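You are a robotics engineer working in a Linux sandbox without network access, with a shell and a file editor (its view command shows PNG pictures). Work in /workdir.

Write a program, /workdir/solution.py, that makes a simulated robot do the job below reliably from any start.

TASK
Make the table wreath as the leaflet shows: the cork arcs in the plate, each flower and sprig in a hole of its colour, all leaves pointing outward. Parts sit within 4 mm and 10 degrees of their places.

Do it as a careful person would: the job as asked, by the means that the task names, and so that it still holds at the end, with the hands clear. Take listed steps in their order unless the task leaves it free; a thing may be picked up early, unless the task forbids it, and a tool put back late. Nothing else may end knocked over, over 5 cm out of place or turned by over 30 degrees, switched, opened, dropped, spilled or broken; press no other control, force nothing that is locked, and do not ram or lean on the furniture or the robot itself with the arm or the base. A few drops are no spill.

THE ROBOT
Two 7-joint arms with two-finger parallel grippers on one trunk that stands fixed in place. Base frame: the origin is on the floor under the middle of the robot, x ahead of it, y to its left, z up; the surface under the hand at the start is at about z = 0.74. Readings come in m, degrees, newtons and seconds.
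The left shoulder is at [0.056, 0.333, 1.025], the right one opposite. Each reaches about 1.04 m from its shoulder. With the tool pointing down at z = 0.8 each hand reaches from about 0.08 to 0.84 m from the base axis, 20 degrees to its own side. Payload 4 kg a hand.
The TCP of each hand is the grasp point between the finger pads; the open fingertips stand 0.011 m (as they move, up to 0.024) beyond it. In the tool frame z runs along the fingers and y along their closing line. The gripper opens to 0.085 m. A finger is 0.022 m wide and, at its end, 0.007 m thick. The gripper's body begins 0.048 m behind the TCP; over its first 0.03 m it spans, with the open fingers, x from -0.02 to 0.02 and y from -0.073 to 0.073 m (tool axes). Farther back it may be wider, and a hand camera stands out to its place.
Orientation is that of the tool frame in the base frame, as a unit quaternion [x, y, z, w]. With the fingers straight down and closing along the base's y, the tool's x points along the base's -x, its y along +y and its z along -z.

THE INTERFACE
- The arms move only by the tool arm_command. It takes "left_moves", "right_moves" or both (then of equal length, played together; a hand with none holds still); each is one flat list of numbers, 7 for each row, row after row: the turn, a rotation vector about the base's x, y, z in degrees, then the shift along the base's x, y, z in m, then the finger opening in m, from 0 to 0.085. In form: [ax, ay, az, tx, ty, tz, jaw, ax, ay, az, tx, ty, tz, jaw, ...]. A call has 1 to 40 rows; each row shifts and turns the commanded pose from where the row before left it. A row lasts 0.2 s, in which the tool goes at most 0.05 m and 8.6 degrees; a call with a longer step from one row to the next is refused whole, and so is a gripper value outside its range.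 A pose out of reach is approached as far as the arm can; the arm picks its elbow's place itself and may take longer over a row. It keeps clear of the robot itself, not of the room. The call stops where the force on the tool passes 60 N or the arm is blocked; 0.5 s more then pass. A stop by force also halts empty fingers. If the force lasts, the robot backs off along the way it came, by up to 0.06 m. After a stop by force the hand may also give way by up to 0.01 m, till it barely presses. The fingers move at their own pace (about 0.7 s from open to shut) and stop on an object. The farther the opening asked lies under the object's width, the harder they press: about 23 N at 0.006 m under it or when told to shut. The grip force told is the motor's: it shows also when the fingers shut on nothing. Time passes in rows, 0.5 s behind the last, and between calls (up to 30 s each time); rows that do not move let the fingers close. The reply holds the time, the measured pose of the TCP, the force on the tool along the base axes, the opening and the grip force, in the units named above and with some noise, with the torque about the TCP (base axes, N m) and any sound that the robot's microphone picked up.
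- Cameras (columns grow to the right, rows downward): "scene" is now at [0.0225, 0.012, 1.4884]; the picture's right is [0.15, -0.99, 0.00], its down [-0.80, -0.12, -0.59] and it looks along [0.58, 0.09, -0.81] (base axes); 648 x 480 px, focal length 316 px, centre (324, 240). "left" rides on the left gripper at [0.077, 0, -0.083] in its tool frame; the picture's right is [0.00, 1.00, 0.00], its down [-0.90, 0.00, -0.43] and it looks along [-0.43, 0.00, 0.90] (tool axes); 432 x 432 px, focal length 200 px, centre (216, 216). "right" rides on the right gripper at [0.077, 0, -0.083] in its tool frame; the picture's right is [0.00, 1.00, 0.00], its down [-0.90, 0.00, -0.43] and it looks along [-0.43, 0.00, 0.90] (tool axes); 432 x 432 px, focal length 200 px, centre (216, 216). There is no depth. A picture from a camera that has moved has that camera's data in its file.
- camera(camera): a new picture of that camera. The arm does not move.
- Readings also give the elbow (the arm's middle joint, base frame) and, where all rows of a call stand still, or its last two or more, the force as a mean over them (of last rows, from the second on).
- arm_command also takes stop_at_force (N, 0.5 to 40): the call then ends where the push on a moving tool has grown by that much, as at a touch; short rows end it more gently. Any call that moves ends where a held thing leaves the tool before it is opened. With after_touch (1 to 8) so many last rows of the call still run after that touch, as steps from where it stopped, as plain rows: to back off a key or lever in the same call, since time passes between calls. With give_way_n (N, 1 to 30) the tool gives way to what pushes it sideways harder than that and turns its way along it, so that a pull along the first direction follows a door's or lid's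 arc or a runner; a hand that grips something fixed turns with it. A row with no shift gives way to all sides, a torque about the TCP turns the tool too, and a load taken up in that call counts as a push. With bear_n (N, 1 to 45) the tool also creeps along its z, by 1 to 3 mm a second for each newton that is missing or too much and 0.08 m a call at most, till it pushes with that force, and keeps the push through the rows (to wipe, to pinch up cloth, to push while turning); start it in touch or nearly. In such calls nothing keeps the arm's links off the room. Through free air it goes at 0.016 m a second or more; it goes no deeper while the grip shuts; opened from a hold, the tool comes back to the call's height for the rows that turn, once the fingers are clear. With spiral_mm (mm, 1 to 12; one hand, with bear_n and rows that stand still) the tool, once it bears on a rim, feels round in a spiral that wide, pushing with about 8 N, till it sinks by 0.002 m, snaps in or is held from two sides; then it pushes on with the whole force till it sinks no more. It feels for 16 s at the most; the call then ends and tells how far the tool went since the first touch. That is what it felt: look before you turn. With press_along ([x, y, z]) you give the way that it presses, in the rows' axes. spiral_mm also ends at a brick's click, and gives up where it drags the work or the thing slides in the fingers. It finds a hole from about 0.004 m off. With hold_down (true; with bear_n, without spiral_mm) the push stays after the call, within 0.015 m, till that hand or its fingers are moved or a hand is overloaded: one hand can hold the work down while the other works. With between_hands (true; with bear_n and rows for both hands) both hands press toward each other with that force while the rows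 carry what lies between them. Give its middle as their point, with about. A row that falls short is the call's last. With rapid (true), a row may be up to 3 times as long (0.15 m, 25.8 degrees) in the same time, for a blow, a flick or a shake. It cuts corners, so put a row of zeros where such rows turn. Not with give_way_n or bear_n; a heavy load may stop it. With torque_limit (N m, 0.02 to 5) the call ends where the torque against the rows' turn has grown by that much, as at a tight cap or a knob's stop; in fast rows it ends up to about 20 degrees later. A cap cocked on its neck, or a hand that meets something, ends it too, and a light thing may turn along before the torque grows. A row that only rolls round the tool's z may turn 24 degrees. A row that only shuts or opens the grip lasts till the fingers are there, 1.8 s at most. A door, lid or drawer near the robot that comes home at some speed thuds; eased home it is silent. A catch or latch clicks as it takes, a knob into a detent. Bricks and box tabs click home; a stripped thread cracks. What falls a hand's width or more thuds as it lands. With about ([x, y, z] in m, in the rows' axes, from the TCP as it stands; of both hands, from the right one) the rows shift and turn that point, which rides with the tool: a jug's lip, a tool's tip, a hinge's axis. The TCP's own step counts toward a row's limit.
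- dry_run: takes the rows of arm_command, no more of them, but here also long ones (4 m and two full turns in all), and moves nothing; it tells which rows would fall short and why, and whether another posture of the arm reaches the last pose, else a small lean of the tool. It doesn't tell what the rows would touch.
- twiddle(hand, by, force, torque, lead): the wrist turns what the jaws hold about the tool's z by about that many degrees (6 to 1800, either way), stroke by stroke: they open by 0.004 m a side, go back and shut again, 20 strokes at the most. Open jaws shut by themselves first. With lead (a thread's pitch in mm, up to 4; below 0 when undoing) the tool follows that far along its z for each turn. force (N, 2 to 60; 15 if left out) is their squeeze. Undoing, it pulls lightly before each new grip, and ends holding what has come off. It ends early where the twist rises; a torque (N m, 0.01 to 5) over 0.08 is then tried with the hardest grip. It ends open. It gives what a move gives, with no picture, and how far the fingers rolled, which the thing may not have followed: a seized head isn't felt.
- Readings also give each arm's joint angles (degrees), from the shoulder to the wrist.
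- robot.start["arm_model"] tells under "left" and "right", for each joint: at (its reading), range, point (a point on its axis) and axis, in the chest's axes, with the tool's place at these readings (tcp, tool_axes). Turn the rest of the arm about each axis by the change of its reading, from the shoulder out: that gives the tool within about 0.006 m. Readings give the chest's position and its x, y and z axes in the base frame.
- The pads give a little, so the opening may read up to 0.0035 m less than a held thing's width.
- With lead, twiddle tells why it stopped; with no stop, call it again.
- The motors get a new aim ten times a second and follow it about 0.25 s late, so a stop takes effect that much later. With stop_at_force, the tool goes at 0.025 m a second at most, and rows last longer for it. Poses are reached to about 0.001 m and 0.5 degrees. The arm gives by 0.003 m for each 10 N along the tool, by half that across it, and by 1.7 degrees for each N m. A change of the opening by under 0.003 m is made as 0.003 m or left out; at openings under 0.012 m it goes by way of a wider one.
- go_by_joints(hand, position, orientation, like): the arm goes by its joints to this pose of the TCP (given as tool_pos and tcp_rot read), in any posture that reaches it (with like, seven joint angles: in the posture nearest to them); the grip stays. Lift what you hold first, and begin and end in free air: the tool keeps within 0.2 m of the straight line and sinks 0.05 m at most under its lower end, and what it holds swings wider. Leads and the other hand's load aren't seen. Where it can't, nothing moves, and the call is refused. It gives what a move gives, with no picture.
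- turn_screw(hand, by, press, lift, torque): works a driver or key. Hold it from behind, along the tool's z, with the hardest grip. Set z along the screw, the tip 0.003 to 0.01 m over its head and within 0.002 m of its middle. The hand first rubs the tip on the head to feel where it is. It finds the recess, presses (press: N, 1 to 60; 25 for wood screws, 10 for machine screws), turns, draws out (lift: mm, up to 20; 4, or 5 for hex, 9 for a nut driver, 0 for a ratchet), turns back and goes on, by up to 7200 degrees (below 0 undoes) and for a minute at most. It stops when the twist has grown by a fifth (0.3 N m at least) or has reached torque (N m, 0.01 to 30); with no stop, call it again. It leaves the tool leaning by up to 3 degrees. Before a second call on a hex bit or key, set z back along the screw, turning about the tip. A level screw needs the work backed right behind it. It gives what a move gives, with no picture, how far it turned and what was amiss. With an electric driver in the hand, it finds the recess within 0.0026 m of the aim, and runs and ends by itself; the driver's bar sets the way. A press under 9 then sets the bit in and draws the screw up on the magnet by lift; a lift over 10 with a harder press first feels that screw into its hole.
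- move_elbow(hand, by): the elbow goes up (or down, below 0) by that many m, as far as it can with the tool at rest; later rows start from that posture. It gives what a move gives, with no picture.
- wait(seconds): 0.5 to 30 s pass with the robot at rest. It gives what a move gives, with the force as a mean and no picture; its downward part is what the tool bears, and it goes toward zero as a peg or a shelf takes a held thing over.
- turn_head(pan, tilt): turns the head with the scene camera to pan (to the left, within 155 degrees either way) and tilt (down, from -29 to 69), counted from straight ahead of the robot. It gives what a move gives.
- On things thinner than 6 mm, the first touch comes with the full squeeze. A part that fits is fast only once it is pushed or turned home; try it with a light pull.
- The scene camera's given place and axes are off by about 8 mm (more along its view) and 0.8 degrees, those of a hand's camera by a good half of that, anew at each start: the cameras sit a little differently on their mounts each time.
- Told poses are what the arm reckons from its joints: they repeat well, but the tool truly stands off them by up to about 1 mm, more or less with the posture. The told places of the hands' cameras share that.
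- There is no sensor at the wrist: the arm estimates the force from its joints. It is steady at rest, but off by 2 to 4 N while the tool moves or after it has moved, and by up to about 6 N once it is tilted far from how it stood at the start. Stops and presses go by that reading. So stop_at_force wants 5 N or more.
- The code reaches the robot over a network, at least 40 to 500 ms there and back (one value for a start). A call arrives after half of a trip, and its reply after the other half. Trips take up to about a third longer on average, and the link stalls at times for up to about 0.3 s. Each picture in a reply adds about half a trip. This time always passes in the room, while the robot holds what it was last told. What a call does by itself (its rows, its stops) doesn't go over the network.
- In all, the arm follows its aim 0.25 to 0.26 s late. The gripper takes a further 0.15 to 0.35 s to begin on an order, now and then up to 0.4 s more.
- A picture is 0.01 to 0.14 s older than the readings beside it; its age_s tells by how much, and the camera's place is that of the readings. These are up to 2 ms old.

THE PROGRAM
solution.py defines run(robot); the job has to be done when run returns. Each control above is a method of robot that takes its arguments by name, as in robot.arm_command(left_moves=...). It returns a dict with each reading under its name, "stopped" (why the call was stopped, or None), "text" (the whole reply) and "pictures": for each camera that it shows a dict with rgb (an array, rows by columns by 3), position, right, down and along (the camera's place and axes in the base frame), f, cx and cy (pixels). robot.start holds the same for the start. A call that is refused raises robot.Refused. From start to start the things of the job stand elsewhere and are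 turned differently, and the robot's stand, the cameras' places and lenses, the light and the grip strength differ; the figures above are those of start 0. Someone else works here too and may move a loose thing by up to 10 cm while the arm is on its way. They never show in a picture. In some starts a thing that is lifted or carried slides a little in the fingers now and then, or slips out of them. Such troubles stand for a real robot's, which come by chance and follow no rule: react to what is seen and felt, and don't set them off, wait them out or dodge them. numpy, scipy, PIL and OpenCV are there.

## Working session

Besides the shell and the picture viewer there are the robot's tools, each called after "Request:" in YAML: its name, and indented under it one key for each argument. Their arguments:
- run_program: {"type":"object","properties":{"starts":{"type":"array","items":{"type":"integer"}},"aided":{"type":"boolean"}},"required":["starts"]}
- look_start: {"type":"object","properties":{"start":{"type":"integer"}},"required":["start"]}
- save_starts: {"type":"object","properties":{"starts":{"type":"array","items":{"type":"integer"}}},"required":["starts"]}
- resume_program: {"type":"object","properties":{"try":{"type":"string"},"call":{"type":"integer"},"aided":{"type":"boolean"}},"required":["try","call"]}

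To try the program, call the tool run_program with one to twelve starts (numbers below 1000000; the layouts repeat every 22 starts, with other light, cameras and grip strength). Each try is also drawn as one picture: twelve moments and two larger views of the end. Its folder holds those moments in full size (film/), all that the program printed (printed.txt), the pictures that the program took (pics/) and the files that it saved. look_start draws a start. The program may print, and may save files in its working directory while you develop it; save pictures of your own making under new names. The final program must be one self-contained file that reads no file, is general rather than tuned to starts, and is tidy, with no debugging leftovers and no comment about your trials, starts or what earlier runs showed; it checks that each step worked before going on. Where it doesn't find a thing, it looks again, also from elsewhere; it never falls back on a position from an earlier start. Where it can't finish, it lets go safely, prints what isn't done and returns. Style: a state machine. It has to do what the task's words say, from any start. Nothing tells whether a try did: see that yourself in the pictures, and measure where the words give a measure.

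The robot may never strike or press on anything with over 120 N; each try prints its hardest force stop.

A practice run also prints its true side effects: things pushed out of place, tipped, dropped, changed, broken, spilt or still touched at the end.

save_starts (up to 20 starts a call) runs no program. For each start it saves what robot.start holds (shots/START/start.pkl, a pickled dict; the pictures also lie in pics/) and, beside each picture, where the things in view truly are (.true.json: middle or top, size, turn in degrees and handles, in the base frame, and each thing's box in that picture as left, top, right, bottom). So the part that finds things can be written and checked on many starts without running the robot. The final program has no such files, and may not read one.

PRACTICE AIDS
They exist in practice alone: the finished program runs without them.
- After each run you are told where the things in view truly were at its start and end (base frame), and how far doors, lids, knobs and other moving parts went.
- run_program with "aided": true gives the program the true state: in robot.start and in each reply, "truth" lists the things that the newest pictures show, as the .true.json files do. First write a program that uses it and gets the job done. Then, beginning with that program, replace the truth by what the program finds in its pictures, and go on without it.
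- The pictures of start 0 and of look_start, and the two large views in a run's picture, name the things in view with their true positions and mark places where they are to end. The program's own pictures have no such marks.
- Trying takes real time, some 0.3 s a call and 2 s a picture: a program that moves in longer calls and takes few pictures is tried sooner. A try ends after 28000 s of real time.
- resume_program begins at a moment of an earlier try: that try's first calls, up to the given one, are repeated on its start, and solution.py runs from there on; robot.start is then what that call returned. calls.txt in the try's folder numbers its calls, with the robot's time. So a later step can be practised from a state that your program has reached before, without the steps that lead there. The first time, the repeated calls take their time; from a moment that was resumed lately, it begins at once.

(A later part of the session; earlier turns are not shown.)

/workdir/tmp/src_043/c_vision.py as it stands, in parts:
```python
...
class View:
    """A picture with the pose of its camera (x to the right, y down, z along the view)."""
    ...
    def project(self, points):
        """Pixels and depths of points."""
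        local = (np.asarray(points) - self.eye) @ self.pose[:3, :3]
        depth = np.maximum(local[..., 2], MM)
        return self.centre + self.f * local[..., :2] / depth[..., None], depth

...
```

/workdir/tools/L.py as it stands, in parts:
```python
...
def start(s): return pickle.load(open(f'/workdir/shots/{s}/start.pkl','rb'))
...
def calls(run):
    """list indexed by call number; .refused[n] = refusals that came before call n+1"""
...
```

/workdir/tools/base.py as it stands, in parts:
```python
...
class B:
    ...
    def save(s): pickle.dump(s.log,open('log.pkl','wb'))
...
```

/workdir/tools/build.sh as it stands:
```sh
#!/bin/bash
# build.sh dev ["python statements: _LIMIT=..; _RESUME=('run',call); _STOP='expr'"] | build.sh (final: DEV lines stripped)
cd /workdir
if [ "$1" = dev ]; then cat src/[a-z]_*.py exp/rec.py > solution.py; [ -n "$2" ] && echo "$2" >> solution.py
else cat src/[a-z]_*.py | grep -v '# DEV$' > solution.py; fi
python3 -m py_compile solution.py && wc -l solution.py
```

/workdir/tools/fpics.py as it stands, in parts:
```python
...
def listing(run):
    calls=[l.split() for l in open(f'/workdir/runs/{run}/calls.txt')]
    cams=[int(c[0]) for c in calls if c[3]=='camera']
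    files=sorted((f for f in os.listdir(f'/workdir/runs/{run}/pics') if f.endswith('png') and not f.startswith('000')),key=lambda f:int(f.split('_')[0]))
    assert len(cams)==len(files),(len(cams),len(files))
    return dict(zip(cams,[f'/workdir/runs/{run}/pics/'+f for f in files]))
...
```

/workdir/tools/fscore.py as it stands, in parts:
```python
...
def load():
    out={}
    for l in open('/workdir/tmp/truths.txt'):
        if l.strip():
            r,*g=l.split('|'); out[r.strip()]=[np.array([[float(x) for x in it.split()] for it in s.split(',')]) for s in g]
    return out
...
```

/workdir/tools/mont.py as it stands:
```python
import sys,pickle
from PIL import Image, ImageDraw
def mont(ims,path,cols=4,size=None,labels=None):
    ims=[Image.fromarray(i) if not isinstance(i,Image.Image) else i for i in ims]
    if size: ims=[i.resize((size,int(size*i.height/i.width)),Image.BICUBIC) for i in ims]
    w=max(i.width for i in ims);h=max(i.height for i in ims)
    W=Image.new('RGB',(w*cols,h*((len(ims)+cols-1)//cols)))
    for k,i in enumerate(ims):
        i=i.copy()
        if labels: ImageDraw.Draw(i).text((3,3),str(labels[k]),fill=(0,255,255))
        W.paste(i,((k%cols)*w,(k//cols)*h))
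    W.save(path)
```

View /workdir/tmp/a.png

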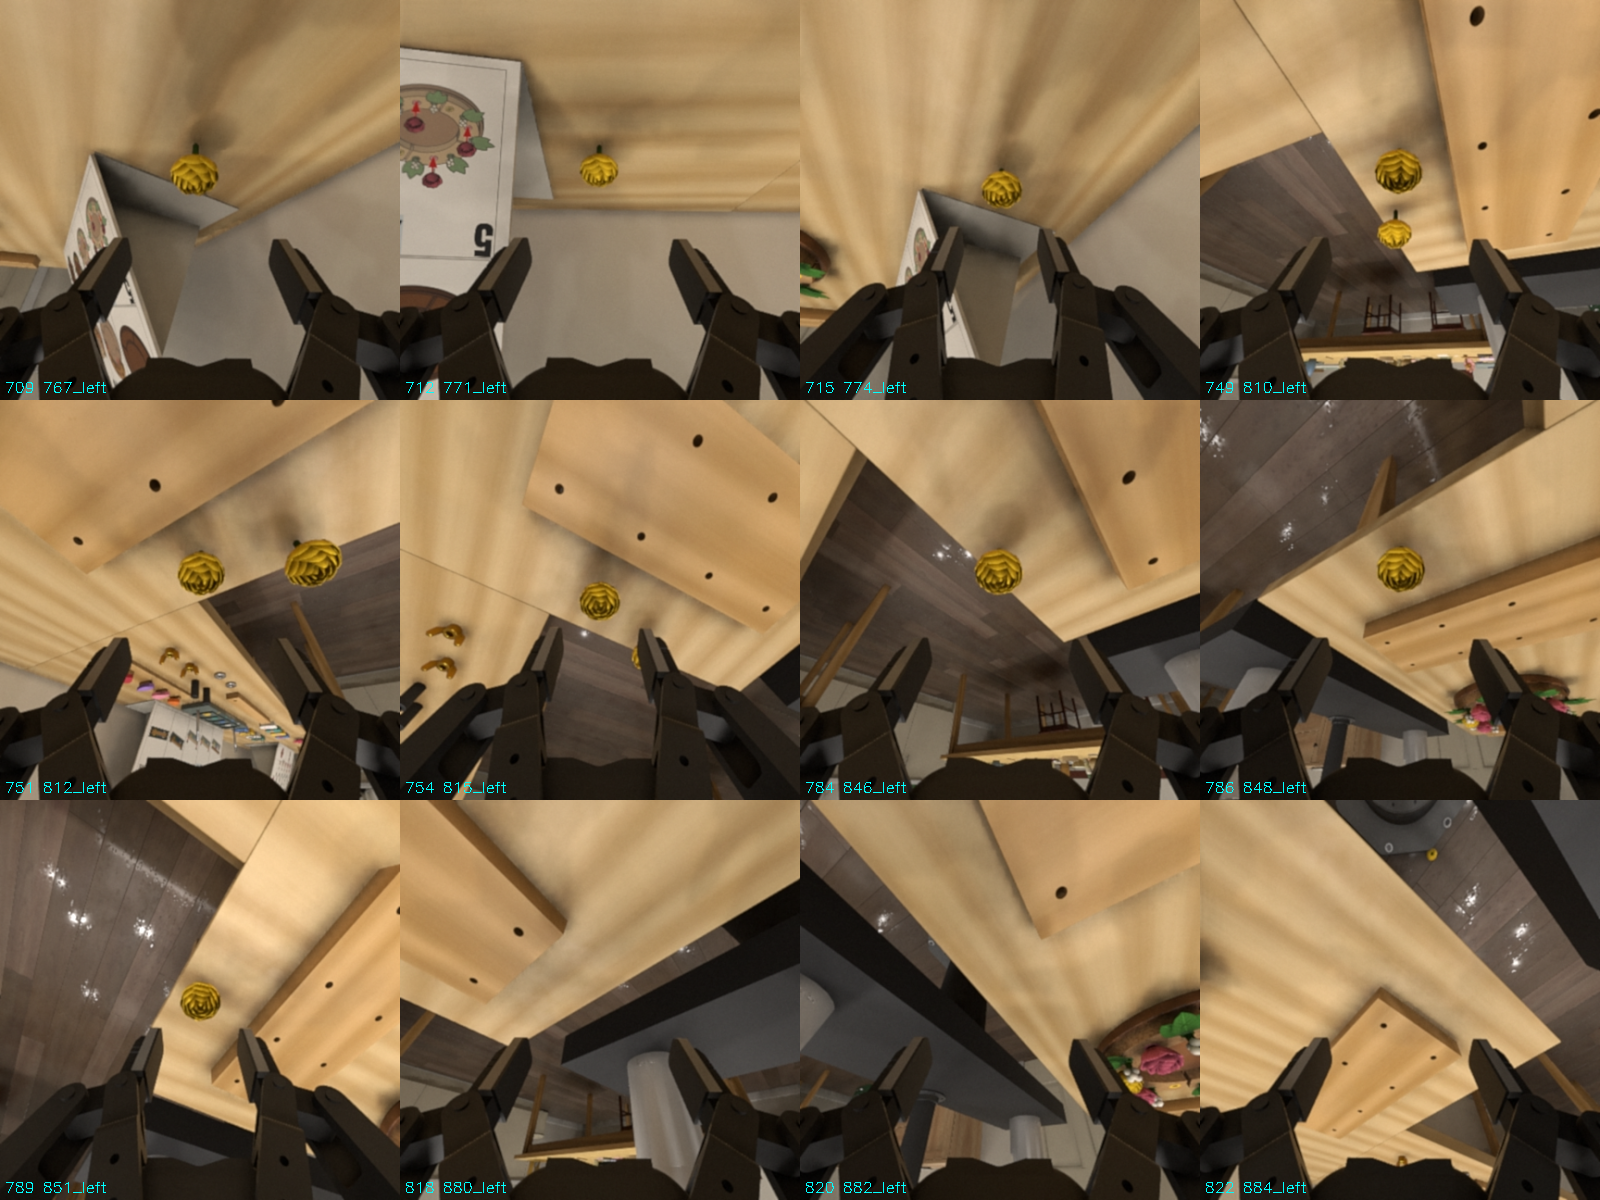

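```bash
cd /workdir && sed -n '680,708p' runs/043_start301/calls.txt | awk '{printf "%s:%s:%s ", $1,$2,substr($4,1,3)}'; python3 - <<'E'
import sys,os,json; sys.path.insert(0,'tools')
from fpics import listing
M=listing('043_start301')
for n in (686,688,690,695):
    p=json.load(open(M[n][:-4]+'.json')); print(n,{k:p[k] for k in ('position','along','right')})
E
python3 tools/fpics.py 043_start301 530 686 688 690 695; ls runs/043_start301/film | head -30
```

```text
680:1514.5:arm 681:1518.5:arm 682:1518.6:cam 683:1520.3:arm 684:1521.5:arm 685:1523.1:arm 686:1523.2:cam 687:1526.0:go_ 688:1526.1:cam 689:1530.2:go_ 690:1530.3:cam 691:1541.2:go_ 692:1542.9:arm 693:1545.9:go_ 694:1548.9:go_ 695:1549.0:cam 696:1550.2:arm 697:1552.5:arm 698:1553.3:arm 699:1555.5:arm 700:1556.7:arm 701:1557.8:arm 702:1559.0:arm 703:1560.2:arm 704:1561.9:arm 705:1563.1:arm 706:1566.3:go_ 707:1569.3:go_ 708:1574.2:go_ 686 {'position': [0.4196, -0.1393, 0.9267], 'along': [-0.2293, 0.3786, -0.8967], 'right': [-0.8732, -0.487, 0.0176]}
688 {'position': [0.3677, 0.1962, 0.9005], 'along': [-0.5405, 0.4548, -0.7078], 'right': [-0.6437, -0.7652, -0.0002]}
690 {'position': [0.3436, 0.3345, 0.9001], 'along': [-0.354, -0.6137, -0.7057], 'right': [0.8648, -0.5022, 0.003]}
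695 {'position': [0.2309, 0.2954, 0.9366], 'along': [0.3715, -0.2225, -0.9014], 'right': [0.5134, 0.8582, -0.0001]}
00_0s.png
01_49s.png
02_137s.png
03_233s.png
04_369s.png
05_597s.png
06_929s.png
07_1151s.png
08_1422s.png
09_1753s.png
10_2101s.png
11_2416s.png
```

View /workdir/tmp/a.png

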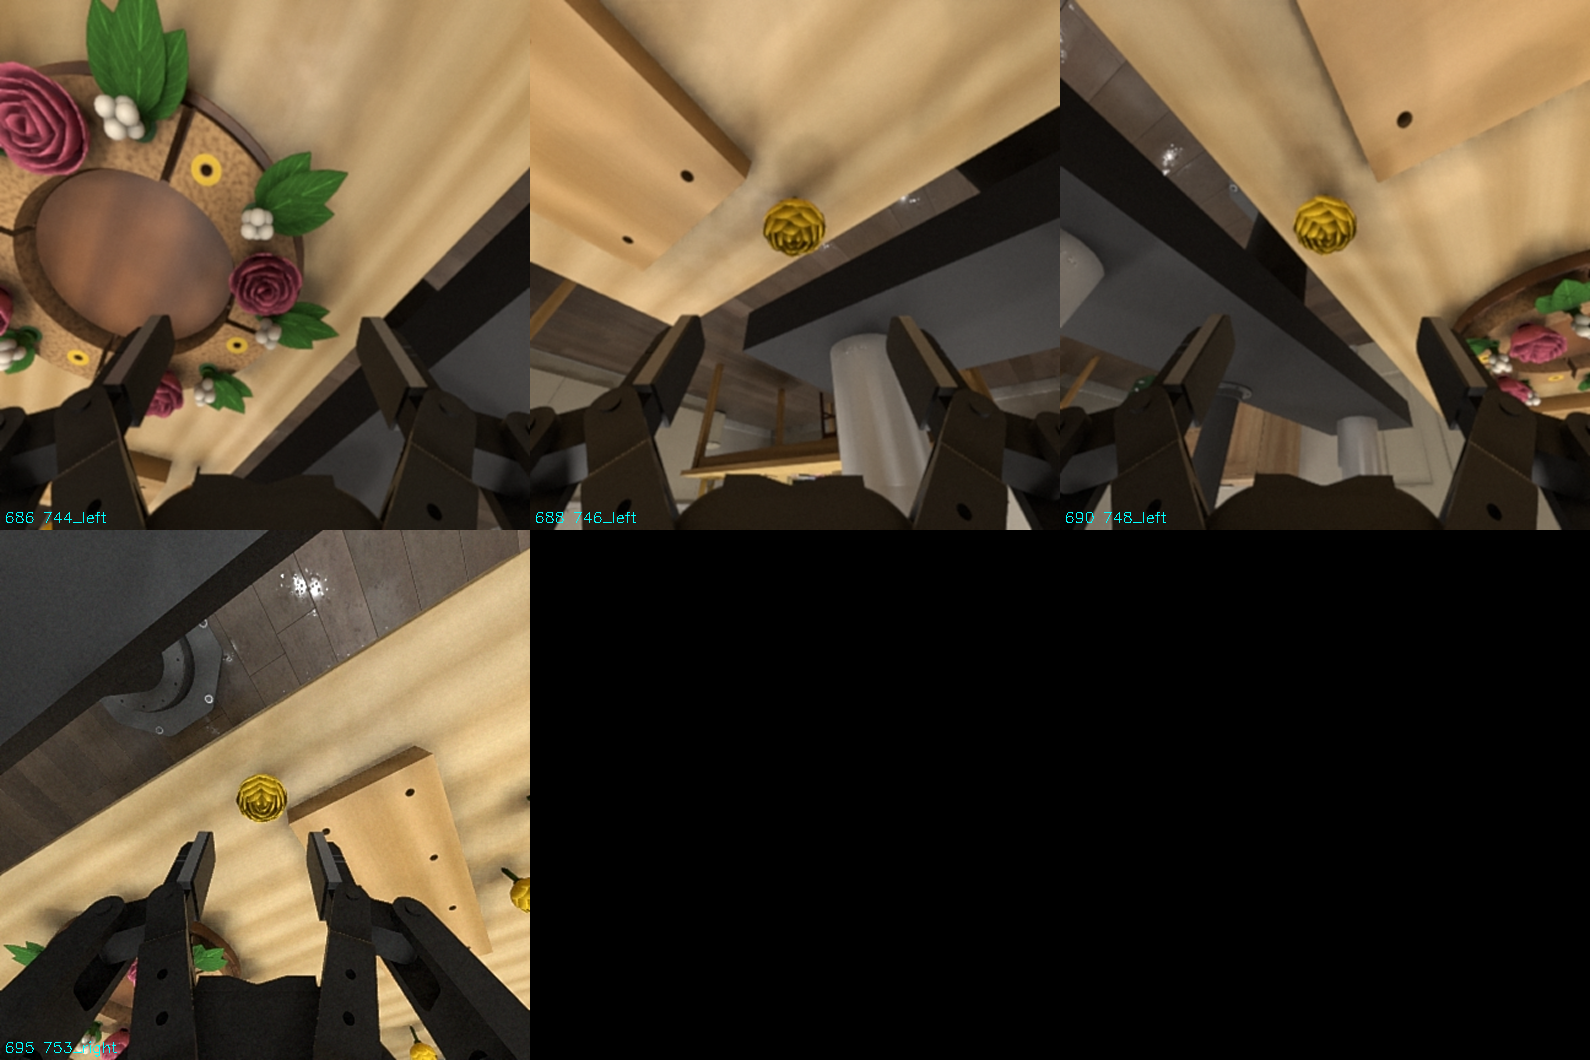

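```bash
cd /workdir && grep -n "^BUTTERCUP\|^ROSE" -A2 src/f_parts.py | head; cat > solution.py <<'E'
import numpy as np
def run(robot):
    def show(o):
        print(round(o['t'],1),np.round(o['right_tool_pos'],4),o['right_opening'],o['right_grasp_force'],o['right_wrist_force'],o.get('stopped'),o.get('heard'))
    def look():
        for c in ('right',):
            o=robot.camera(camera=c)
            print('  ',[(t['name'],np.round(t['centre'],4).tolist(),{k:v for k,v in t.items() if 'tilt' in k or 'lean' in k}) for t in o.get('truth',[]) if 'butter' in t['name']])
    show(robot.start); look(); robot.camera(camera='scene')
    for jaw in (0.0345,0.032,0.029):
        o=robot.arm_command(right_moves=[0,0,0,0,0,0,jaw]*3); show(o); look()
        if o['right_grasp_force']>10.5: break
E
```

```text
49:ROSE = Kind("rose", "pink", "pink", stem_balls(19.5),
50-            head_balls([(0, 35, 12), (7, 30, 6.5), (12.5, 36, 6.5), (15, 41, 4.3), (7, 43, 4.5)]), 38.0, 39.2)
51:BUTTERCUP = Kind("buttercup", "yellow", "yellow", stem_balls(19.5),
52-                 head_balls([(0, 35, 12), (7, 30, 6.5), (11.3, 35.5, 6.5), (10, 41.5, 4.8)]), 36.5, 36.3)
53-KINDS = (SPRIG, ROSE, BUTTERCUP)
```

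Request:
resume_program:
  try: "043_start301"
  call: 698
  aided: true

```text
start 301: the program ran to its end; ended at 1564 s after 8 calls; force stops 0; side effects: wr bud is still touched; picture: runs/044_start301/film.png
truly, at the start (base frame, m): wreath plate middle [0.459, -0.018, 0.748], turned -89.0 degrees; cork arc middle [0.371, 0.169, 0.752], turned 1.0 degrees; cork arc middle [0.561, 0.188, 0.752], turned -159.0 degrees; cork arc middle [0.386, -0.23, 0.752], turned 4.0 degrees; cork arc middle [0.568, -0.205, 0.752], turned 175.0 degrees; paper rose middle [0.354, 0.443, 0.765], turned -102.0 degrees; paper buttercup middle [0.298, 0.256, 0.765], turned -44.0 degrees; paper buttercup middle [0.434, 0.455, 0.765], turned 155.0 degrees; paper rose middle [0.282, 0.342, 0.765], turned 120.0 degrees; paper buttercup middle [0.512, 0.423, 0.765], turned 135.0 degrees; paper rose middle [0.72, 0.363, 0.765], turned -17.0 degrees; paper rose middle [0.43, 0.391, 0.765], turned -70.0 degrees; paper buttercup middle [0.796, 0.244, 0.765], turned 32.0 degrees; leaf sprig middle [0.501, -0.505, 0.761], turned 13.0 degrees; leaf sprig middle [0.338, -0.443, 0.761], turned 165.0 degrees; leaf sprig middle [0.432, -0.326, 0.768], turned 90.0 degrees
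truly, at the end (base frame, m): wreath plate middle [0.458, -0.018, 0.748], turned -89.0 degrees; cork arc middle [0.516, 0.044, 0.76], turned -44.0 degrees; cork arc middle [0.396, 0.041, 0.76], turned 46.0 degrees; cork arc middle [0.398, -0.079, 0.76], turned 136.0 degrees; cork arc middle [0.519, -0.076, 0.76], turned -133.0 degrees; paper rose middle [0.38, -0.072, 0.778], turned -133.0 degrees; paper buttercup middle [0.299, 0.256, 0.765], turned -44.0 degrees; paper rose middle [0.512, -0.095, 0.778], turned 81.0 degrees; paper buttercup middle [0.512, 0.423, 0.765], turned 135.0 degrees; paper rose middle [0.404, 0.06, 0.778], turned -175.0 degrees; paper rose middle [0.534, 0.036, 0.778], turned -67.0 degrees; paper buttercup middle [0.796, 0.244, 0.765], turned 32.0 degrees; leaf sprig middle [0.337, -0.045, 0.775], turned -165.0 degrees; leaf sprig middle [0.524, 0.086, 0.775], turned 58.0 degrees; leaf sprig middle [0.39, -0.121, 0.775], turned -124.0 degrees; leaf sprig middle [0.486, -0.138, 0.775], turned -76.0 degrees
1558.5 [0.2982 0.2557 0.79  ] 0.0493 0.0 [1.2, -1.6, -1.1] None None
   [('paper buttercup', [0.298, 0.256, 0.765], {'tilt': 0}), ('paper buttercup', [0.434, 0.455, 0.765], {'tilt': 0}), ('paper buttercup', [0.512, 0.423, 0.765], {'tilt': 0}), ('paper buttercup', [0.796, 0.244, 0.765], {'tilt': 0})]
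1560.3 [0.2982 0.2557 0.79  ] 0.036 1.8 [1.2, -1.7, -0.9] None None
   [('paper buttercup', [0.299, 0.256, 0.765], {'tilt': 1}), ('paper buttercup', [0.512, 0.423, 0.765], {'tilt': 0}), ('paper buttercup', [0.796, 0.244, 0.765], {'tilt': 0})]
1561.8 [0.2982 0.2557 0.79  ] 0.0357 9.8 [1.2, -1.7, -1.1] None None
   [('paper buttercup', [0.299, 0.256, 0.765], {'tilt': 1}), ('paper buttercup', [0.512, 0.423, 0.765], {'tilt': 0}), ('paper buttercup', [0.796, 0.244, 0.765], {'tilt': 0})]
1563.5 [0.2982 0.2557 0.79  ] 0.0354 17.8 [1.1, -1.8, -1.0] None None
   [('paper buttercup', [0.299, 0.256, 0.765], {'tilt': 1}), ('paper buttercup', [0.512, 0.423, 0.765], {'tilt': 0}), ('paper buttercup', [0.796, 0.244, 0.765], {'tilt': 0})]
```

```bash
cd /workdir && cat > solution.py <<'E'
import numpy as np
def run(robot):
    def show(o):
        print(round(o['t'],1),np.round(o['right_tool_pos'],4),o['right_opening'],o['right_grasp_force'],o['right_wrist_force'],o.get('stopped'),o.get('heard'))
    def look():
        for c in ('right',):
            o=robot.camera(camera=c)
            print('  ',[(t['name'],np.round(t['centre'],4).tolist(),{k:v for k,v in t.items() if 'tilt' in k or 'lean' in k}) for t in o.get('truth',[]) if 'butter' in t['name'] and t['centre'][0]<0.4])
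    show(robot.start); print(robot.start['text'][:900])
    jaw=0.0343
    for k in range(5):
        o=robot.arm_command(right_moves=[0,0,0,0,0,0,jaw]*3); show(o)
        f=o['right_grasp_force']
        if f>10.5: break
        jaw-=max((12.5-f)/4.5,1)*0.001
    look()
E
```

```text
(no output)
```

Request:
resume_program:
  try: "043_start301"
  call: 698
  aided: true

```text
start 301: the program ran to its end; ended at 1563 s after 4 calls; force stops 0; side effects: wr bud is still touched; picture: runs/045_start301/film.png
truly, at the start (base frame, m): wreath plate middle [0.459, -0.018, 0.748], turned -89.0 degrees; cork arc middle [0.371, 0.169, 0.752], turned 1.0 degrees; cork arc middle [0.561, 0.188, 0.752], turned -159.0 degrees; cork arc middle [0.386, -0.23, 0.752], turned 4.0 degrees; cork arc middle [0.568, -0.205, 0.752], turned 175.0 degrees; paper rose middle [0.354, 0.443, 0.765], turned -102.0 degrees; paper buttercup middle [0.298, 0.256, 0.765], turned -44.0 degrees; paper buttercup middle [0.434, 0.455, 0.765], turned 155.0 degrees; paper rose middle [0.282, 0.342, 0.765], turned 120.0 degrees; paper buttercup middle [0.512, 0.423, 0.765], turned 135.0 degrees; paper rose middle [0.72, 0.363, 0.765], turned -17.0 degrees; paper rose middle [0.43, 0.391, 0.765], turned -70.0 degrees; paper buttercup middle [0.796, 0.244, 0.765], turned 32.0 degrees; leaf sprig middle [0.501, -0.505, 0.761], turned 13.0 degrees; leaf sprig middle [0.338, -0.443, 0.761], turned 165.0 degrees; leaf sprig middle [0.432, -0.326, 0.768], turned 90.0 degrees
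truly, at the end (base frame, m): wreath plate middle [0.458, -0.018, 0.748], turned -89.0 degrees; cork arc middle [0.516, 0.044, 0.76], turned -44.0 degrees; cork arc middle [0.396, 0.041, 0.76], turned 46.0 degrees; cork arc middle [0.398, -0.079, 0.76], turned 136.0 degrees; cork arc middle [0.519, -0.076, 0.76], turned -133.0 degrees; paper rose middle [0.38, -0.072, 0.778], turned -133.0 degrees; paper buttercup middle [0.298, 0.256, 0.765], turned -44.0 degrees; paper buttercup middle [0.434, 0.455, 0.765], turned 155.0 degrees; paper rose middle [0.512, -0.095, 0.778], turned 81.0 degrees; paper buttercup middle [0.512, 0.423, 0.765], turned 135.0 degrees; paper rose middle [0.404, 0.06, 0.778], turned -175.0 degrees; paper rose middle [0.534, 0.036, 0.778], turned -67.0 degrees; paper buttercup middle [0.796, 0.244, 0.765], turned 32.0 degrees; leaf sprig middle [0.337, -0.045, 0.775], turned -165.0 degrees; leaf sprig middle [0.524, 0.086, 0.775], turned 58.0 degrees; leaf sprig middle [0.39, -0.121, 0.775], turned -124.0 degrees
1558.5 [0.2982 0.2557 0.79  ] 0.0493 0.0 [1.2, -1.6, -1.1] None None
t: 1558.5
left_tool_pos: [0.3398, 0.5003, 1.0002]
left_tcp_rot: [0.866, 0.5, 0.0, 0.001]
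left_wrist_force: [2.1, -0.2, -0.1]
left_mean force: [2.12, -0.17, -0.13]
left_wrist_torque: [-0.07, 0.09, -0.07]
left_opening: 0.0853
left_grasp_force: 0.1
left_joint angles: [-54.4, 7.2, -25.4, 108.7, 3.3, 64.8, -32.2]
left_elbow: [0.084, 0.374, 1.4431]
right_tool_pos: [0.2982, 0.2557, 0.79]
right_tcp_rot: [0.266, 0.964, 0.0, 0.001]
right_wrist_force: [1.2, -1.6, -1.1]
right_mean force: [1.32, -1.74, -0.97]
right_wrist_torque: [0.16, 0.28, -0.11]
right_opening: 0.0493
right_grasp_force: 0.0
right_joint angles: [54.6, 62.1, -32.5, 59.8, 31.4, 65.9, 63.9]
right_elbow: [0.28, -0.032, 1.2251]
right joints allow a turn about the tool's z of: [280.0, -120.0]
chest position: [-0.0, -0.0, 1.0247]
chest axes: [[1.0, 0.0, 0.0], [0.0, 1.0, 0.0], [0.0, 0.0, 1.0]]
head pan, tilt: [-2.2, 55.9]
1560.0 [0.2982 0.2557 0.7899] 0.0357 3.1 [1.2, -1.8, -1.0] None None
1561.4 [0.2982 0.2557 0.79  ] 0.0357 8.1 [1.2, -1.8, -1.0] None None
1562.6 [0.2982 0.2557 0.79  ] 0.0354 11.6 [1.3, -1.7, -1.0] None None
   [('paper buttercup', [0.298, 0.256, 0.765], {'tilt': 1})]
```

```bash
cd /workdir && cat > tmp/t3.py <<'E'
import sys,os,json; sys.path.insert(0,'tools')
from L import *
from fpics import listing
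M=listing('043_start301'); out=[]
for n,f in M.items():
    if 696<n<826:
        p=json.load(open(f[:-4]+'.json')); p['rgb']=np.array(Image.open(f).convert('RGB'))
        v=View('x',p,np.ones(3)); px,d=v.project(np.array([0.298,0.256,0.755]))
        if d>0.03 and (px>0).all() and (px<432).all():
            im=p['rgb'].copy(); cv2.circle(im,tuple(int(a) for a in px),int(0.03*v.f/d),(255,0,255),1)
            im=cv2.resize(im,(400,400)); cv2.putText(im,str(n),(4,390),0,0.7,(0,255,255),2); out.append(im)
print(len(out)); out=out[:8]; out+=[0*out[0]]*(-len(out)%4)
Image.fromarray(np.vstack([np.hstack(out[i:i+4]) for i in range(0,len(out),4)])).save('tmp/a.png')
E
python3 tmp/t3.py; head -5 runs/044_start301/calls.txt; tail -12 runs/044_start301/calls.txt | head -6; wc -l runs/044_start301/calls.txt
```

```text
28
1 3.8 s go_by_joints
2 7.2 s go_by_joints
3 7.3 s camera
4 11.3 s go_by_joints
5 11.3 s camera
695 1554.3 s camera
696 1555.5 s arm_command
697 1557.7 s arm_command
698 1558.5 s arm_command
699 1558.5 s camera
700 1558.7 s camera
706 runs/044_start301/calls.txt
```

View /workdir/tmp/a.png

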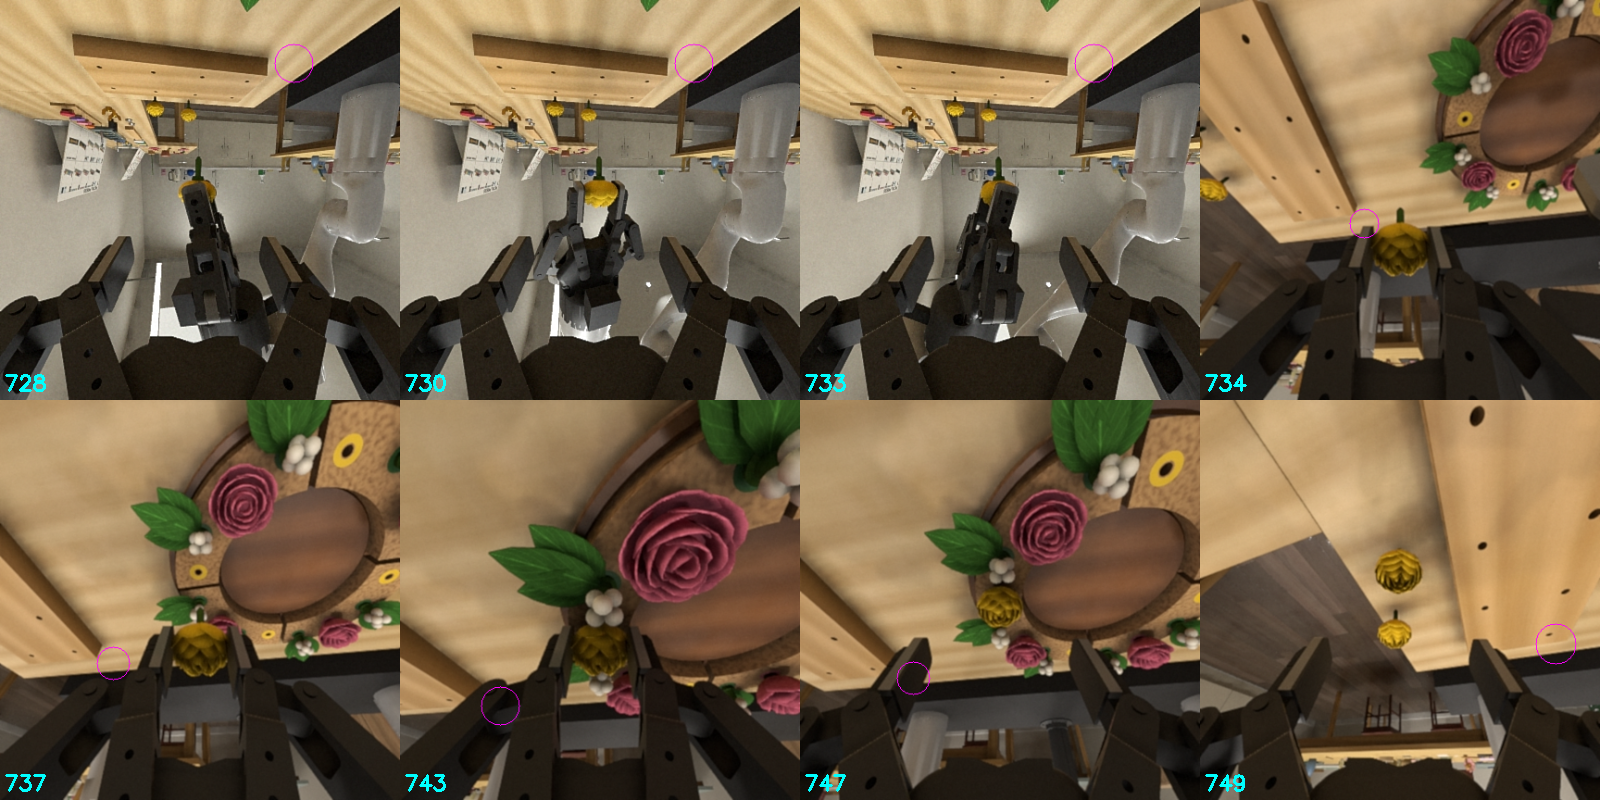

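```bash
cd /workdir && python3 - <<'E'
import numpy as np
a=[l.split() for l in open('runs/043_start301/calls.txt')]; b=[l.split() for l in open('runs/044_start301/calls.txt')]
ta=np.array([float(x[1]) for x in a[:698]]); tb=np.array([float(x[1]) for x in b[:698]])
d=np.diff(tb)-np.diff(ta)
print([(i+2,a[i+1][3][:3],round(d[i],1),round(np.diff(ta)[i],1)) for i in np.flatnonzero(abs(d)>0.25)])
print((tb-ta)[::50].round(1))
E
cat > solution.py <<'E'
import numpy as np
def run(robot):
    def show(o):
        print(round(o['t'],1),np.round(o['right_tool_pos'],4),o['right_opening'],o['right_grasp_force'],o.get('stopped'),o.get('heard'))
    def look():
        o=robot.camera(camera='right')
        print('  ',[(np.round(t['centre'],4).tolist(),{k:v for k,v in t.items() if 'tilt' in k or 'lean' in k}) for t in o.get('truth',[]) if 'butter' in t['name'] and t['centre'][0]<0.4])
    y=np.array([0.513,0.858,0]); x=np.array([-0.858,0.513,0])
    s=0.003*y+0.002*x
    show(robot.arm_command(right_moves=[0,0,0,*map(float,s),0.0493])); look()
    jaw=0.0343
    for k in range(5):
        o=robot.arm_command(right_moves=[0,0,0,0,0,0,jaw]*3); show(o)
        f=o['right_grasp_force']
        if f>10.5: break
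        jaw-=max((12.5-f)/4.5,1)*0.001
    look()
E
```

```text
[(np.int64(361), 'arm', np.float64(-0.3), np.float64(5.7)), (np.int64(399), 'arm', np.float64(0.8), np.float64(1.5)), (np.int64(400), 'arm', np.float64(0.7), np.float64(2.0)), (np.int64(453), 'arm', np.float64(1.0), np.float64(0.8)), (np.int64(454), 'arm', np.float64(0.8), np.float64(1.7)), (np.int64(460), 'arm', np.float64(-0.3), np.float64(7.0)), (np.int64(470), 'arm', np.float64(0.3), np.float64(1.1)), (np.int64(476), 'arm', np.float64(0.5), np.float64(1.7)), (np.int64(478), 'arm', np.float64(0.5), np.float64(1.7)), (np.int64(508), 'arm', np.float64(0.5), np.float64(2.0)), (np.int64(585), 'arm', np.float64(0.3), np.float64(1.7)), (np.int64(647), 'arm', np.float64(-0.3), np.float64(4.0)), (np.int64(683), 'arm', np.float64(0.4), np.float64(1.7))]
[0.  0.  0.  0.  0.  0.  0.  0.  1.2 1.1 3.1 3.8 4.5 4.9]
```

Request:
resume_program:
  try: "043_start301"
  call: 698
  aided: true

```text
start 301: the program ran to its end; ended at 1564 s after 6 calls; force stops 0; side effects: wr bud is still touched; picture: runs/046_start301/film.png
truly, at the start (base frame, m): wreath plate middle [0.459, -0.018, 0.748], turned -89.0 degrees; cork arc middle [0.371, 0.169, 0.752], turned 1.0 degrees; cork arc middle [0.561, 0.188, 0.752], turned -159.0 degrees; cork arc middle [0.386, -0.23, 0.752], turned 4.0 degrees; cork arc middle [0.568, -0.205, 0.752], turned 175.0 degrees; paper rose middle [0.354, 0.443, 0.765], turned -102.0 degrees; paper buttercup middle [0.298, 0.256, 0.765], turned -44.0 degrees; paper buttercup middle [0.434, 0.455, 0.765], turned 155.0 degrees; paper rose middle [0.282, 0.342, 0.765], turned 120.0 degrees; paper buttercup middle [0.512, 0.423, 0.765], turned 135.0 degrees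; paper rose middle [0.72, 0.363, 0.765], turned -17.0 degrees; paper rose middle [0.43, 0.391, 0.765], turned -70.0 degrees; paper buttercup middle [0.796, 0.244, 0.765], turned 32.0 degrees; leaf sprig middle [0.501, -0.505, 0.761], turned 13.0 degrees; leaf sprig middle [0.338, -0.443, 0.761], turned 165.0 degrees; leaf sprig middle [0.432, -0.326, 0.768], turned 90.0 degrees
truly, at the end (base frame, m): wreath plate middle [0.458, -0.018, 0.748], turned -89.0 degrees; cork arc middle [0.516, 0.044, 0.76], turned -44.0 degrees; cork arc middle [0.396, 0.041, 0.76], turned 46.0 degrees; cork arc middle [0.398, -0.079, 0.76], turned 136.0 degrees; cork arc middle [0.519, -0.076, 0.76], turned -133.0 degrees; paper rose middle [0.38, -0.072, 0.778], turned -133.0 degrees; paper buttercup middle [0.3, 0.258, 0.765], turned -45.0 degrees; paper buttercup middle [0.434, 0.455, 0.765], turned 155.0 degrees; paper rose middle [0.512, -0.095, 0.778], turned 81.0 degrees; paper buttercup middle [0.512, 0.423, 0.765], turned 135.0 degrees; paper rose middle [0.404, 0.06, 0.778], turned -175.0 degrees; paper rose middle [0.534, 0.036, 0.778], turned -67.0 degrees; paper buttercup middle [0.796, 0.244, 0.765], turned 32.0 degrees; leaf sprig middle [0.337, -0.045, 0.775], turned -165.0 degrees; leaf sprig middle [0.524, 0.086, 0.775], turned 58.0 degrees; leaf sprig middle [0.39, -0.121, 0.775], turned -124.0 degrees
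1559.2 [0.2973 0.2588 0.7896] 0.0493 0.0 None None
   [([0.298, 0.256, 0.765], {'tilt': 0})]
1560.9 [0.2974 0.2589 0.7896] 0.0357 3.3 None None
1562.3 [0.2975 0.2588 0.7896] 0.0354 7.8 None None
1563.5 [0.2975 0.2588 0.7895] 0.0354 11.7 None None
   [([0.3, 0.258, 0.765], {'tilt': 1})]
```

```bash
cd /workdir && tools/build.sh && cmp solution.py tmp/final_043.py && echo same
```

```text
2485 solution.py
same
```

Request:
run_program:
  starts: [306,307,308,309,311,312]

```text
start 306: the program ran to its end; ended at 2451 s after 945 calls; force stops 0; side effects: none; picture: runs/047_start306/film.png
truly, at the start (base frame, m): wreath plate middle [0.487, 0.034, 0.748], turned 176.0 degrees; cork arc middle [0.471, 0.225, 0.752], turned 3.0 degrees; cork arc middle [0.665, 0.22, 0.752], turned 0.0 degrees; cork arc middle [0.467, -0.164, 0.752], turned -173.0 degrees; cork arc middle [0.654, -0.158, 0.752], turned 170.0 degrees; paper rose middle [0.462, 0.485, 0.765], turned 159.0 degrees; paper buttercup middle [0.625, 0.464, 0.765], turned -17.0 degrees; paper buttercup middle [0.53, 0.489, 0.765], turned -67.0 degrees; paper rose middle [0.384, 0.402, 0.765], turned -55.0 degrees; paper buttercup middle [0.472, 0.282, 0.757], turned 7.0 degrees; paper rose middle [0.608, 0.334, 0.771], turned -90.0 degrees; paper rose middle [0.669, 0.005, 0.765], turned -48.0 degrees; paper buttercup middle [0.685, 0.299, 0.765], turned 139.0 degrees; leaf sprig middle [0.458, -0.413, 0.761], turned -171.0 degrees; leaf sprig middle [0.398, -0.327, 0.759], turned 170.0 degrees; leaf sprig middle [0.532, -0.276, 0.768], turned 90.0 degrees
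truly, at the end (base frame, m): wreath plate middle [0.487, 0.034, 0.748], turned 176.0 degrees; cork arc middle [0.43, 0.098, 0.76], turned 41.0 degrees; cork arc middle [0.552, 0.089, 0.76], turned -49.0 degrees; cork arc middle [0.544, -0.03, 0.76], turned -139.0 degrees; cork arc middle [0.424, -0.023, 0.76], turned 131.0 degrees; paper rose middle [0.406, -0.014, 0.778], turned 79.0 degrees; paper buttercup middle [0.395, 0.058, 0.778], turned -47.0 degrees; paper buttercup middle [0.579, 0.009, 0.778], turned -176.0 degrees; paper rose middle [0.439, 0.115, 0.778], turned 169.0 degrees; paper buttercup middle [0.463, -0.058, 0.778], turned 8.0 degrees; paper rose middle [0.569, 0.08, 0.778], turned -153.0 degrees; paper rose middle [0.535, -0.048, 0.778], turned -128.0 degrees; paper buttercup middle [0.512, 0.124, 0.778], turned -159.0 degrees; leaf sprig middle [0.61, 0.048, 0.775], turned 5.0 degrees; leaf sprig middle [0.47, 0.156, 0.775], turned 98.0 degrees; leaf sprig middle [0.412, -0.064, 0.775], turned -128.0 degrees
fetch_arc: the thing has left the fingers
fetch_part: the thing has left the fingers
trying another way: no clear way for the left hand
trying another way: no clear way for the left hand
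The wreath is made.

start 307: the program ran to its end; ended at 2008 s after 849 calls; force stops 0; side effects: none; picture: runs/047_start307/film.png
truly, at the start (base frame, m): wreath plate middle [0.544, -0.027, 0.748], turned -98.0 degrees; cork arc middle [0.471, 0.17, 0.752], turned 0.0 degrees; cork arc middle [0.651, 0.163, 0.752], turned -3.0 degrees; cork arc middle [0.475, -0.22, 0.752], turned -180.0 degrees; cork arc middle [0.684, -0.22, 0.752], turned -178.0 degrees; paper rose middle [0.544, 0.424, 0.765], turned 17.0 degrees; paper buttercup middle [0.509, 0.223, 0.763], turned -167.0 degrees; paper buttercup middle [0.668, 0.418, 0.765], turned 148.0 degrees; paper rose middle [0.395, 0.32, 0.765], turned 131.0 degrees; paper buttercup middle [0.609, 0.241, 0.765], turned 62.0 degrees; paper rose middle [0.833, 0.331, 0.765], turned 108.0 degrees; paper rose middle [0.407, 0.432, 0.765], turned -133.0 degrees; paper buttercup middle [0.743, 0.242, 0.765], turned -49.0 degrees; leaf sprig middle [0.387, -0.295, 0.761], turned -100.0 degrees; leaf sprig middle [0.427, -0.494, 0.761], turned -49.0 degrees; leaf sprig middle [0.532, -0.326, 0.768], turned 90.0 degrees
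truly, at the end (base frame, m): wreath plate middle [0.544, -0.027, 0.748], turned -98.0 degrees; cork arc middle [0.611, 0.025, 0.76], turned -53.0 degrees; cork arc middle [0.492, 0.041, 0.76], turned 38.0 degrees; cork arc middle [0.596, -0.095, 0.76], turned -143.0 degrees; cork arc middle [0.476, -0.079, 0.76], turned 128.0 degrees; paper rose middle [0.502, 0.058, 0.778], turned -119.0 degrees; paper buttercup middle [0.455, 0.003, 0.778], turned 91.0 degrees; paper buttercup middle [0.514, -0.116, 0.778], turned -137.0 degrees; paper rose middle [0.628, 0.015, 0.778], turned 73.0 degrees; paper buttercup middle [0.633, -0.058, 0.778], turned -64.0 degrees; paper rose middle [0.459, -0.069, 0.778], turned 34.0 degrees; paper rose middle [0.585, -0.111, 0.778], turned 67.0 degrees; paper buttercup middle [0.574, 0.063, 0.778], turned -74.0 degrees; leaf sprig middle [0.536, 0.097, 0.775], turned 94.0 degrees; leaf sprig middle [0.666, -0.019, 0.775], turned 4.0 degrees; leaf sprig middle [0.552, -0.15, 0.775], turned -86.0 degrees
fetch_part: the buttercup is not where it was
The wreath is made.

start 308: the program ran to its end; ended at 2246 s after 901 calls; force stops 0; side effects: none; picture: runs/047_start308/film.png
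truly, at the start (base frame, m): wreath plate middle [0.475, 0.125, 0.748], turned -90.0 degrees; cork arc middle [0.352, 0.307, 0.752], turned 3.0 degrees; cork arc middle [0.534, 0.328, 0.752], turned 5.0 degrees; cork arc middle [0.367, -0.073, 0.752], turned -1.0 degrees; cork arc middle [0.572, -0.075, 0.752], turned 174.0 degrees; paper rose middle [0.35, 0.57, 0.765], turned -159.0 degrees; paper buttercup middle [0.294, 0.186, 0.765], turned -125.0 degrees; paper buttercup middle [0.666, 0.192, 0.765], turned -14.0 degrees; paper rose middle [0.624, 0.588, 0.765], turned 127.0 degrees; paper buttercup middle [0.673, 0.422, 0.765], turned -81.0 degrees; paper rose middle [0.448, 0.566, 0.765], turned 152.0 degrees; paper rose middle [0.748, 0.498, 0.765], turned -18.0 degrees; paper buttercup middle [0.402, 0.362, 0.758], turned 173.0 degrees; leaf sprig middle [0.307, -0.179, 0.762], turned 43.0 degrees; leaf sprig middle [0.308, 0.058, 0.761], turned 62.0 degrees; leaf sprig middle [0.43, -0.171, 0.768], turned 90.0 degrees
truly, at the end (base frame, m): wreath plate middle [0.475, 0.125, 0.748], turned -90.0 degrees; cork arc middle [0.415, 0.184, 0.76], turned 45.0 degrees; cork arc middle [0.536, 0.184, 0.76], turned -45.0 degrees; cork arc middle [0.415, 0.063, 0.76], turned 136.0 degrees; cork arc middle [0.535, 0.063, 0.76], turned -135.0 degrees; paper rose middle [0.422, 0.202, 0.778], turned 41.0 degrees; paper buttercup middle [0.383, 0.142, 0.778], turned -143.0 degrees; paper buttercup middle [0.493, 0.215, 0.778], turned 80.0 degrees; paper rose middle [0.397, 0.07, 0.778], turned 29.0 degrees; paper buttercup middle [0.568, 0.104, 0.778], turned -70.0 degrees; paper rose middle [0.554, 0.176, 0.778], turned 122.0 degrees; paper rose middle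 [0.528, 0.045, 0.778], turned -150.0 degrees; paper buttercup middle [0.457, 0.031, 0.778], turned -154.0 degrees; leaf sprig middle [0.499, 0.003, 0.775], turned -79.0 degrees; leaf sprig middle [0.449, 0.244, 0.775], turned 105.0 degrees; leaf sprig middle [0.371, 0.191, 0.775], turned 150.0 degrees
plant: the sprig has slid in the fingers
trying another way: no clear way for the right hand
trying another way: no clear way for the right hand
trying another way: no clear way for the right hand
The wreath is made.

start 309: the program ran to its end; ended at 2131 s after 900 calls; force stops 0; side effects: none; picture: runs/047_start309/film.png
truly, at the start (base frame, m): wreath plate middle [0.501, -0.011, 0.748], turned 178.0 degrees; cork arc middle [0.453, 0.208, 0.752], turned -2.0 degrees; cork arc middle [0.665, 0.17, 0.752], turned 0.0 degrees; cork arc middle [0.464, -0.218, 0.752], turned 171.0 degrees; cork arc middle [0.734, -0.228, 0.752], turned 168.0 degrees; paper rose middle [0.754, 0.263, 0.765], turned 84.0 degrees; paper buttercup middle [0.497, 0.435, 0.765], turned -52.0 degrees; paper buttercup middle [0.665, 0.241, 0.765], turned 0.0 degrees; paper rose middle [0.4, 0.304, 0.765], turned -152.0 degrees; paper buttercup middle [0.734, 0.416, 0.765], turned -71.0 degrees; paper rose middle [0.599, 0.238, 0.765], turned -11.0 degrees; paper rose middle [0.638, 0.432, 0.765], turned 134.0 degrees; paper buttercup middle [0.696, -0.048, 0.765], turned 14.0 degrees; leaf sprig middle [0.457, -0.326, 0.768], turned 90.0 degrees; leaf sprig middle [0.532, -0.446, 0.761], turned -168.0 degrees; leaf sprig middle [0.391, -0.426, 0.761], turned 72.0 degrees
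truly, at the end (base frame, m): wreath plate middle [0.501, -0.011, 0.748], turned 178.0 degrees; cork arc middle [0.44, -0.069, 0.76], turned 133.0 degrees; cork arc middle [0.444, 0.051, 0.76], turned 43.0 degrees; cork arc middle [0.56, -0.073, 0.76], turned -137.0 degrees; cork arc middle [0.565, 0.047, 0.76], turned -48.0 degrees; paper rose middle [0.422, -0.061, 0.778], turned 28.0 degrees; paper buttercup middle [0.411, 0.01, 0.778], turned -80.0 degrees; paper buttercup middle [0.525, 0.08, 0.778], turned 74.0 degrees; paper rose middle [0.452, 0.069, 0.778], turned 55.0 degrees; paper buttercup middle [0.481, -0.103, 0.778], turned -118.0 degrees; paper rose middle [0.582, 0.038, 0.778], turned 18.0 degrees; paper rose middle [0.552, -0.09, 0.778], turned -108.0 degrees; paper buttercup middle [0.594, -0.032, 0.778], turned 55.0 degrees; leaf sprig middle [0.43, -0.112, 0.775], turned -125.0 degrees; leaf sprig middle [0.575, 0.089, 0.775], turned 55.0 degrees; leaf sprig middle [0.402, 0.06, 0.775], turned 146.0 degrees
fetch_arc: the fingers did not get round the arc
The wreath is made.

start 311: the program ran to its end; ended at 2139 s after 912 calls; force stops 0; side effects: none; picture: runs/047_start311/film.png
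truly, at the start (base frame, m): wreath plate middle [0.533, -0.09, 0.748], turned 177.0 degrees; cork arc middle [0.383, 0.102, 0.752], turned -6.0 degrees; cork arc middle [0.587, 0.126, 0.752], turned 4.0 degrees; cork arc middle [0.375, -0.27, 0.752], turned -180.0 degrees; cork arc middle [0.565, -0.27, 0.752], turned -180.0 degrees; paper rose middle [0.339, 0.376, 0.765], turned 158.0 degrees; paper buttercup middle [0.289, 0.201, 0.765], turned -36.0 degrees; paper buttercup middle [0.658, 0.293, 0.765], turned 133.0 degrees; paper rose middle [0.417, 0.378, 0.765], turned 127.0 degrees; paper buttercup middle [0.677, 0.223, 0.765], turned -132.0 degrees; paper rose middle [0.536, 0.388, 0.765], turned 84.0 degrees; paper rose middle [0.752, 0.224, 0.765], turned 81.0 degrees; paper buttercup middle [0.59, 0.185, 0.753], turned 61.0 degrees; leaf sprig middle [0.288, -0.357, 0.761], turned -86.0 degrees; leaf sprig middle [0.382, -0.471, 0.768], turned -91.0 degrees; leaf sprig middle [0.263, -0.466, 0.745], turned 162.0 degrees
truly, at the end (base frame, m): wreath plate middle [0.534, -0.09, 0.748], turned 177.0 degrees; cork arc middle [0.596, -0.034, 0.76], turned -47.0 degrees; cork arc middle [0.471, -0.149, 0.76], turned 132.0 degrees; cork arc middle [0.475, -0.028, 0.76], turned 42.0 degrees; cork arc middle [0.592, -0.152, 0.76], turned -138.0 degrees; paper rose middle [0.583, -0.17, 0.778], turned 112.0 degrees; paper buttercup middle [0.626, -0.112, 0.778], turned -84.0 degrees; paper buttercup middle [0.512, -0.183, 0.778], turned 164.0 degrees; paper rose middle [0.454, -0.14, 0.778], turned 73.0 degrees; paper buttercup middle [0.556, -0.001, 0.778], turned -58.0 degrees; paper rose middle [0.484, -0.011, 0.778], turned -63.0 degrees; paper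 rose middle [0.614, -0.043, 0.778], turned 38.0 degrees; paper buttercup middle [0.442, -0.069, 0.778], turned 51.0 degrees; leaf sprig middle [0.513, 0.031, 0.775], turned 101.0 degrees; leaf sprig middle [0.634, -0.162, 0.775], turned -34.0 degrees; leaf sprig middle [0.656, -0.073, 0.775], turned 7.0 degrees
The wreath is made.

start 312: the program ran to its end; ended at 2266 s after 841 calls; force stops 0; side effects: none; picture: runs/047_start312/film.png
truly, at the start (base frame, m): wreath plate middle [0.473, -0.032, 0.748], turned 1.0 degrees; cork arc middle [0.428, 0.142, 0.752], turned 0.0 degrees; cork arc middle [0.692, 0.174, 0.752], turned -3.0 degrees; cork arc middle [0.403, -0.222, 0.752], turned 176.0 degrees; cork arc middle [0.604, -0.216, 0.752], turned -173.0 degrees; paper rose middle [0.408, 0.356, 0.771], turned 90.0 degrees; paper buttercup middle [0.346, 0.428, 0.765], turned 138.0 degrees; paper buttercup middle [0.781, 0.419, 0.765], turned 169.0 degrees; paper rose middle [0.436, 0.433, 0.765], turned 20.0 degrees; paper buttercup middle [0.556, 0.165, 0.765], turned -37.0 degrees; paper rose middle [0.346, 0.3, 0.765], turned 174.0 degrees; paper rose middle [0.595, 0.426, 0.765], turned 109.0 degrees; paper buttercup middle [0.8, 0.287, 0.765], turned 44.0 degrees; leaf sprig middle [0.329, -0.331, 0.761], turned -63.0 degrees; leaf sprig middle [0.34, -0.467, 0.761], turned -73.0 degrees; leaf sprig middle [0.516, -0.31, 0.753], turned 17.0 degrees
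truly, at the end (base frame, m): wreath plate middle [0.473, -0.032, 0.748], turned 1.0 degrees; cork arc middle [0.533, 0.029, 0.76], turned -44.0 degrees; cork arc middle [0.412, 0.027, 0.76], turned 46.0 degrees; cork arc middle [0.415, -0.094, 0.76], turned 136.0 degrees; cork arc middle [0.534, -0.09, 0.76], turned -134.0 degrees; paper rose middle [0.551, 0.021, 0.778], turned 31.0 degrees; paper buttercup middle [0.381, -0.015, 0.778], turned 1.0 degrees; paper buttercup middle [0.458, -0.125, 0.778], turned 120.0 degrees; paper rose middle [0.397, -0.086, 0.778], turned -80.0 degrees; paper buttercup middle [0.491, 0.06, 0.778], turned -17.0 degrees; paper rose middle [0.42, 0.046, 0.778], turned 76.0 degrees; paper rose middle [0.526, -0.109, 0.778], turned -36.0 degrees; paper buttercup middle [0.565, -0.048, 0.778], turned -4.0 degrees; leaf sprig middle [0.54, 0.071, 0.775], turned 59.0 degrees; leaf sprig middle [0.354, -0.06, 0.775], turned -165.0 degrees; leaf sprig middle [0.446, 0.088, 0.775], turned 104.0 degrees
The wreath is made.
```

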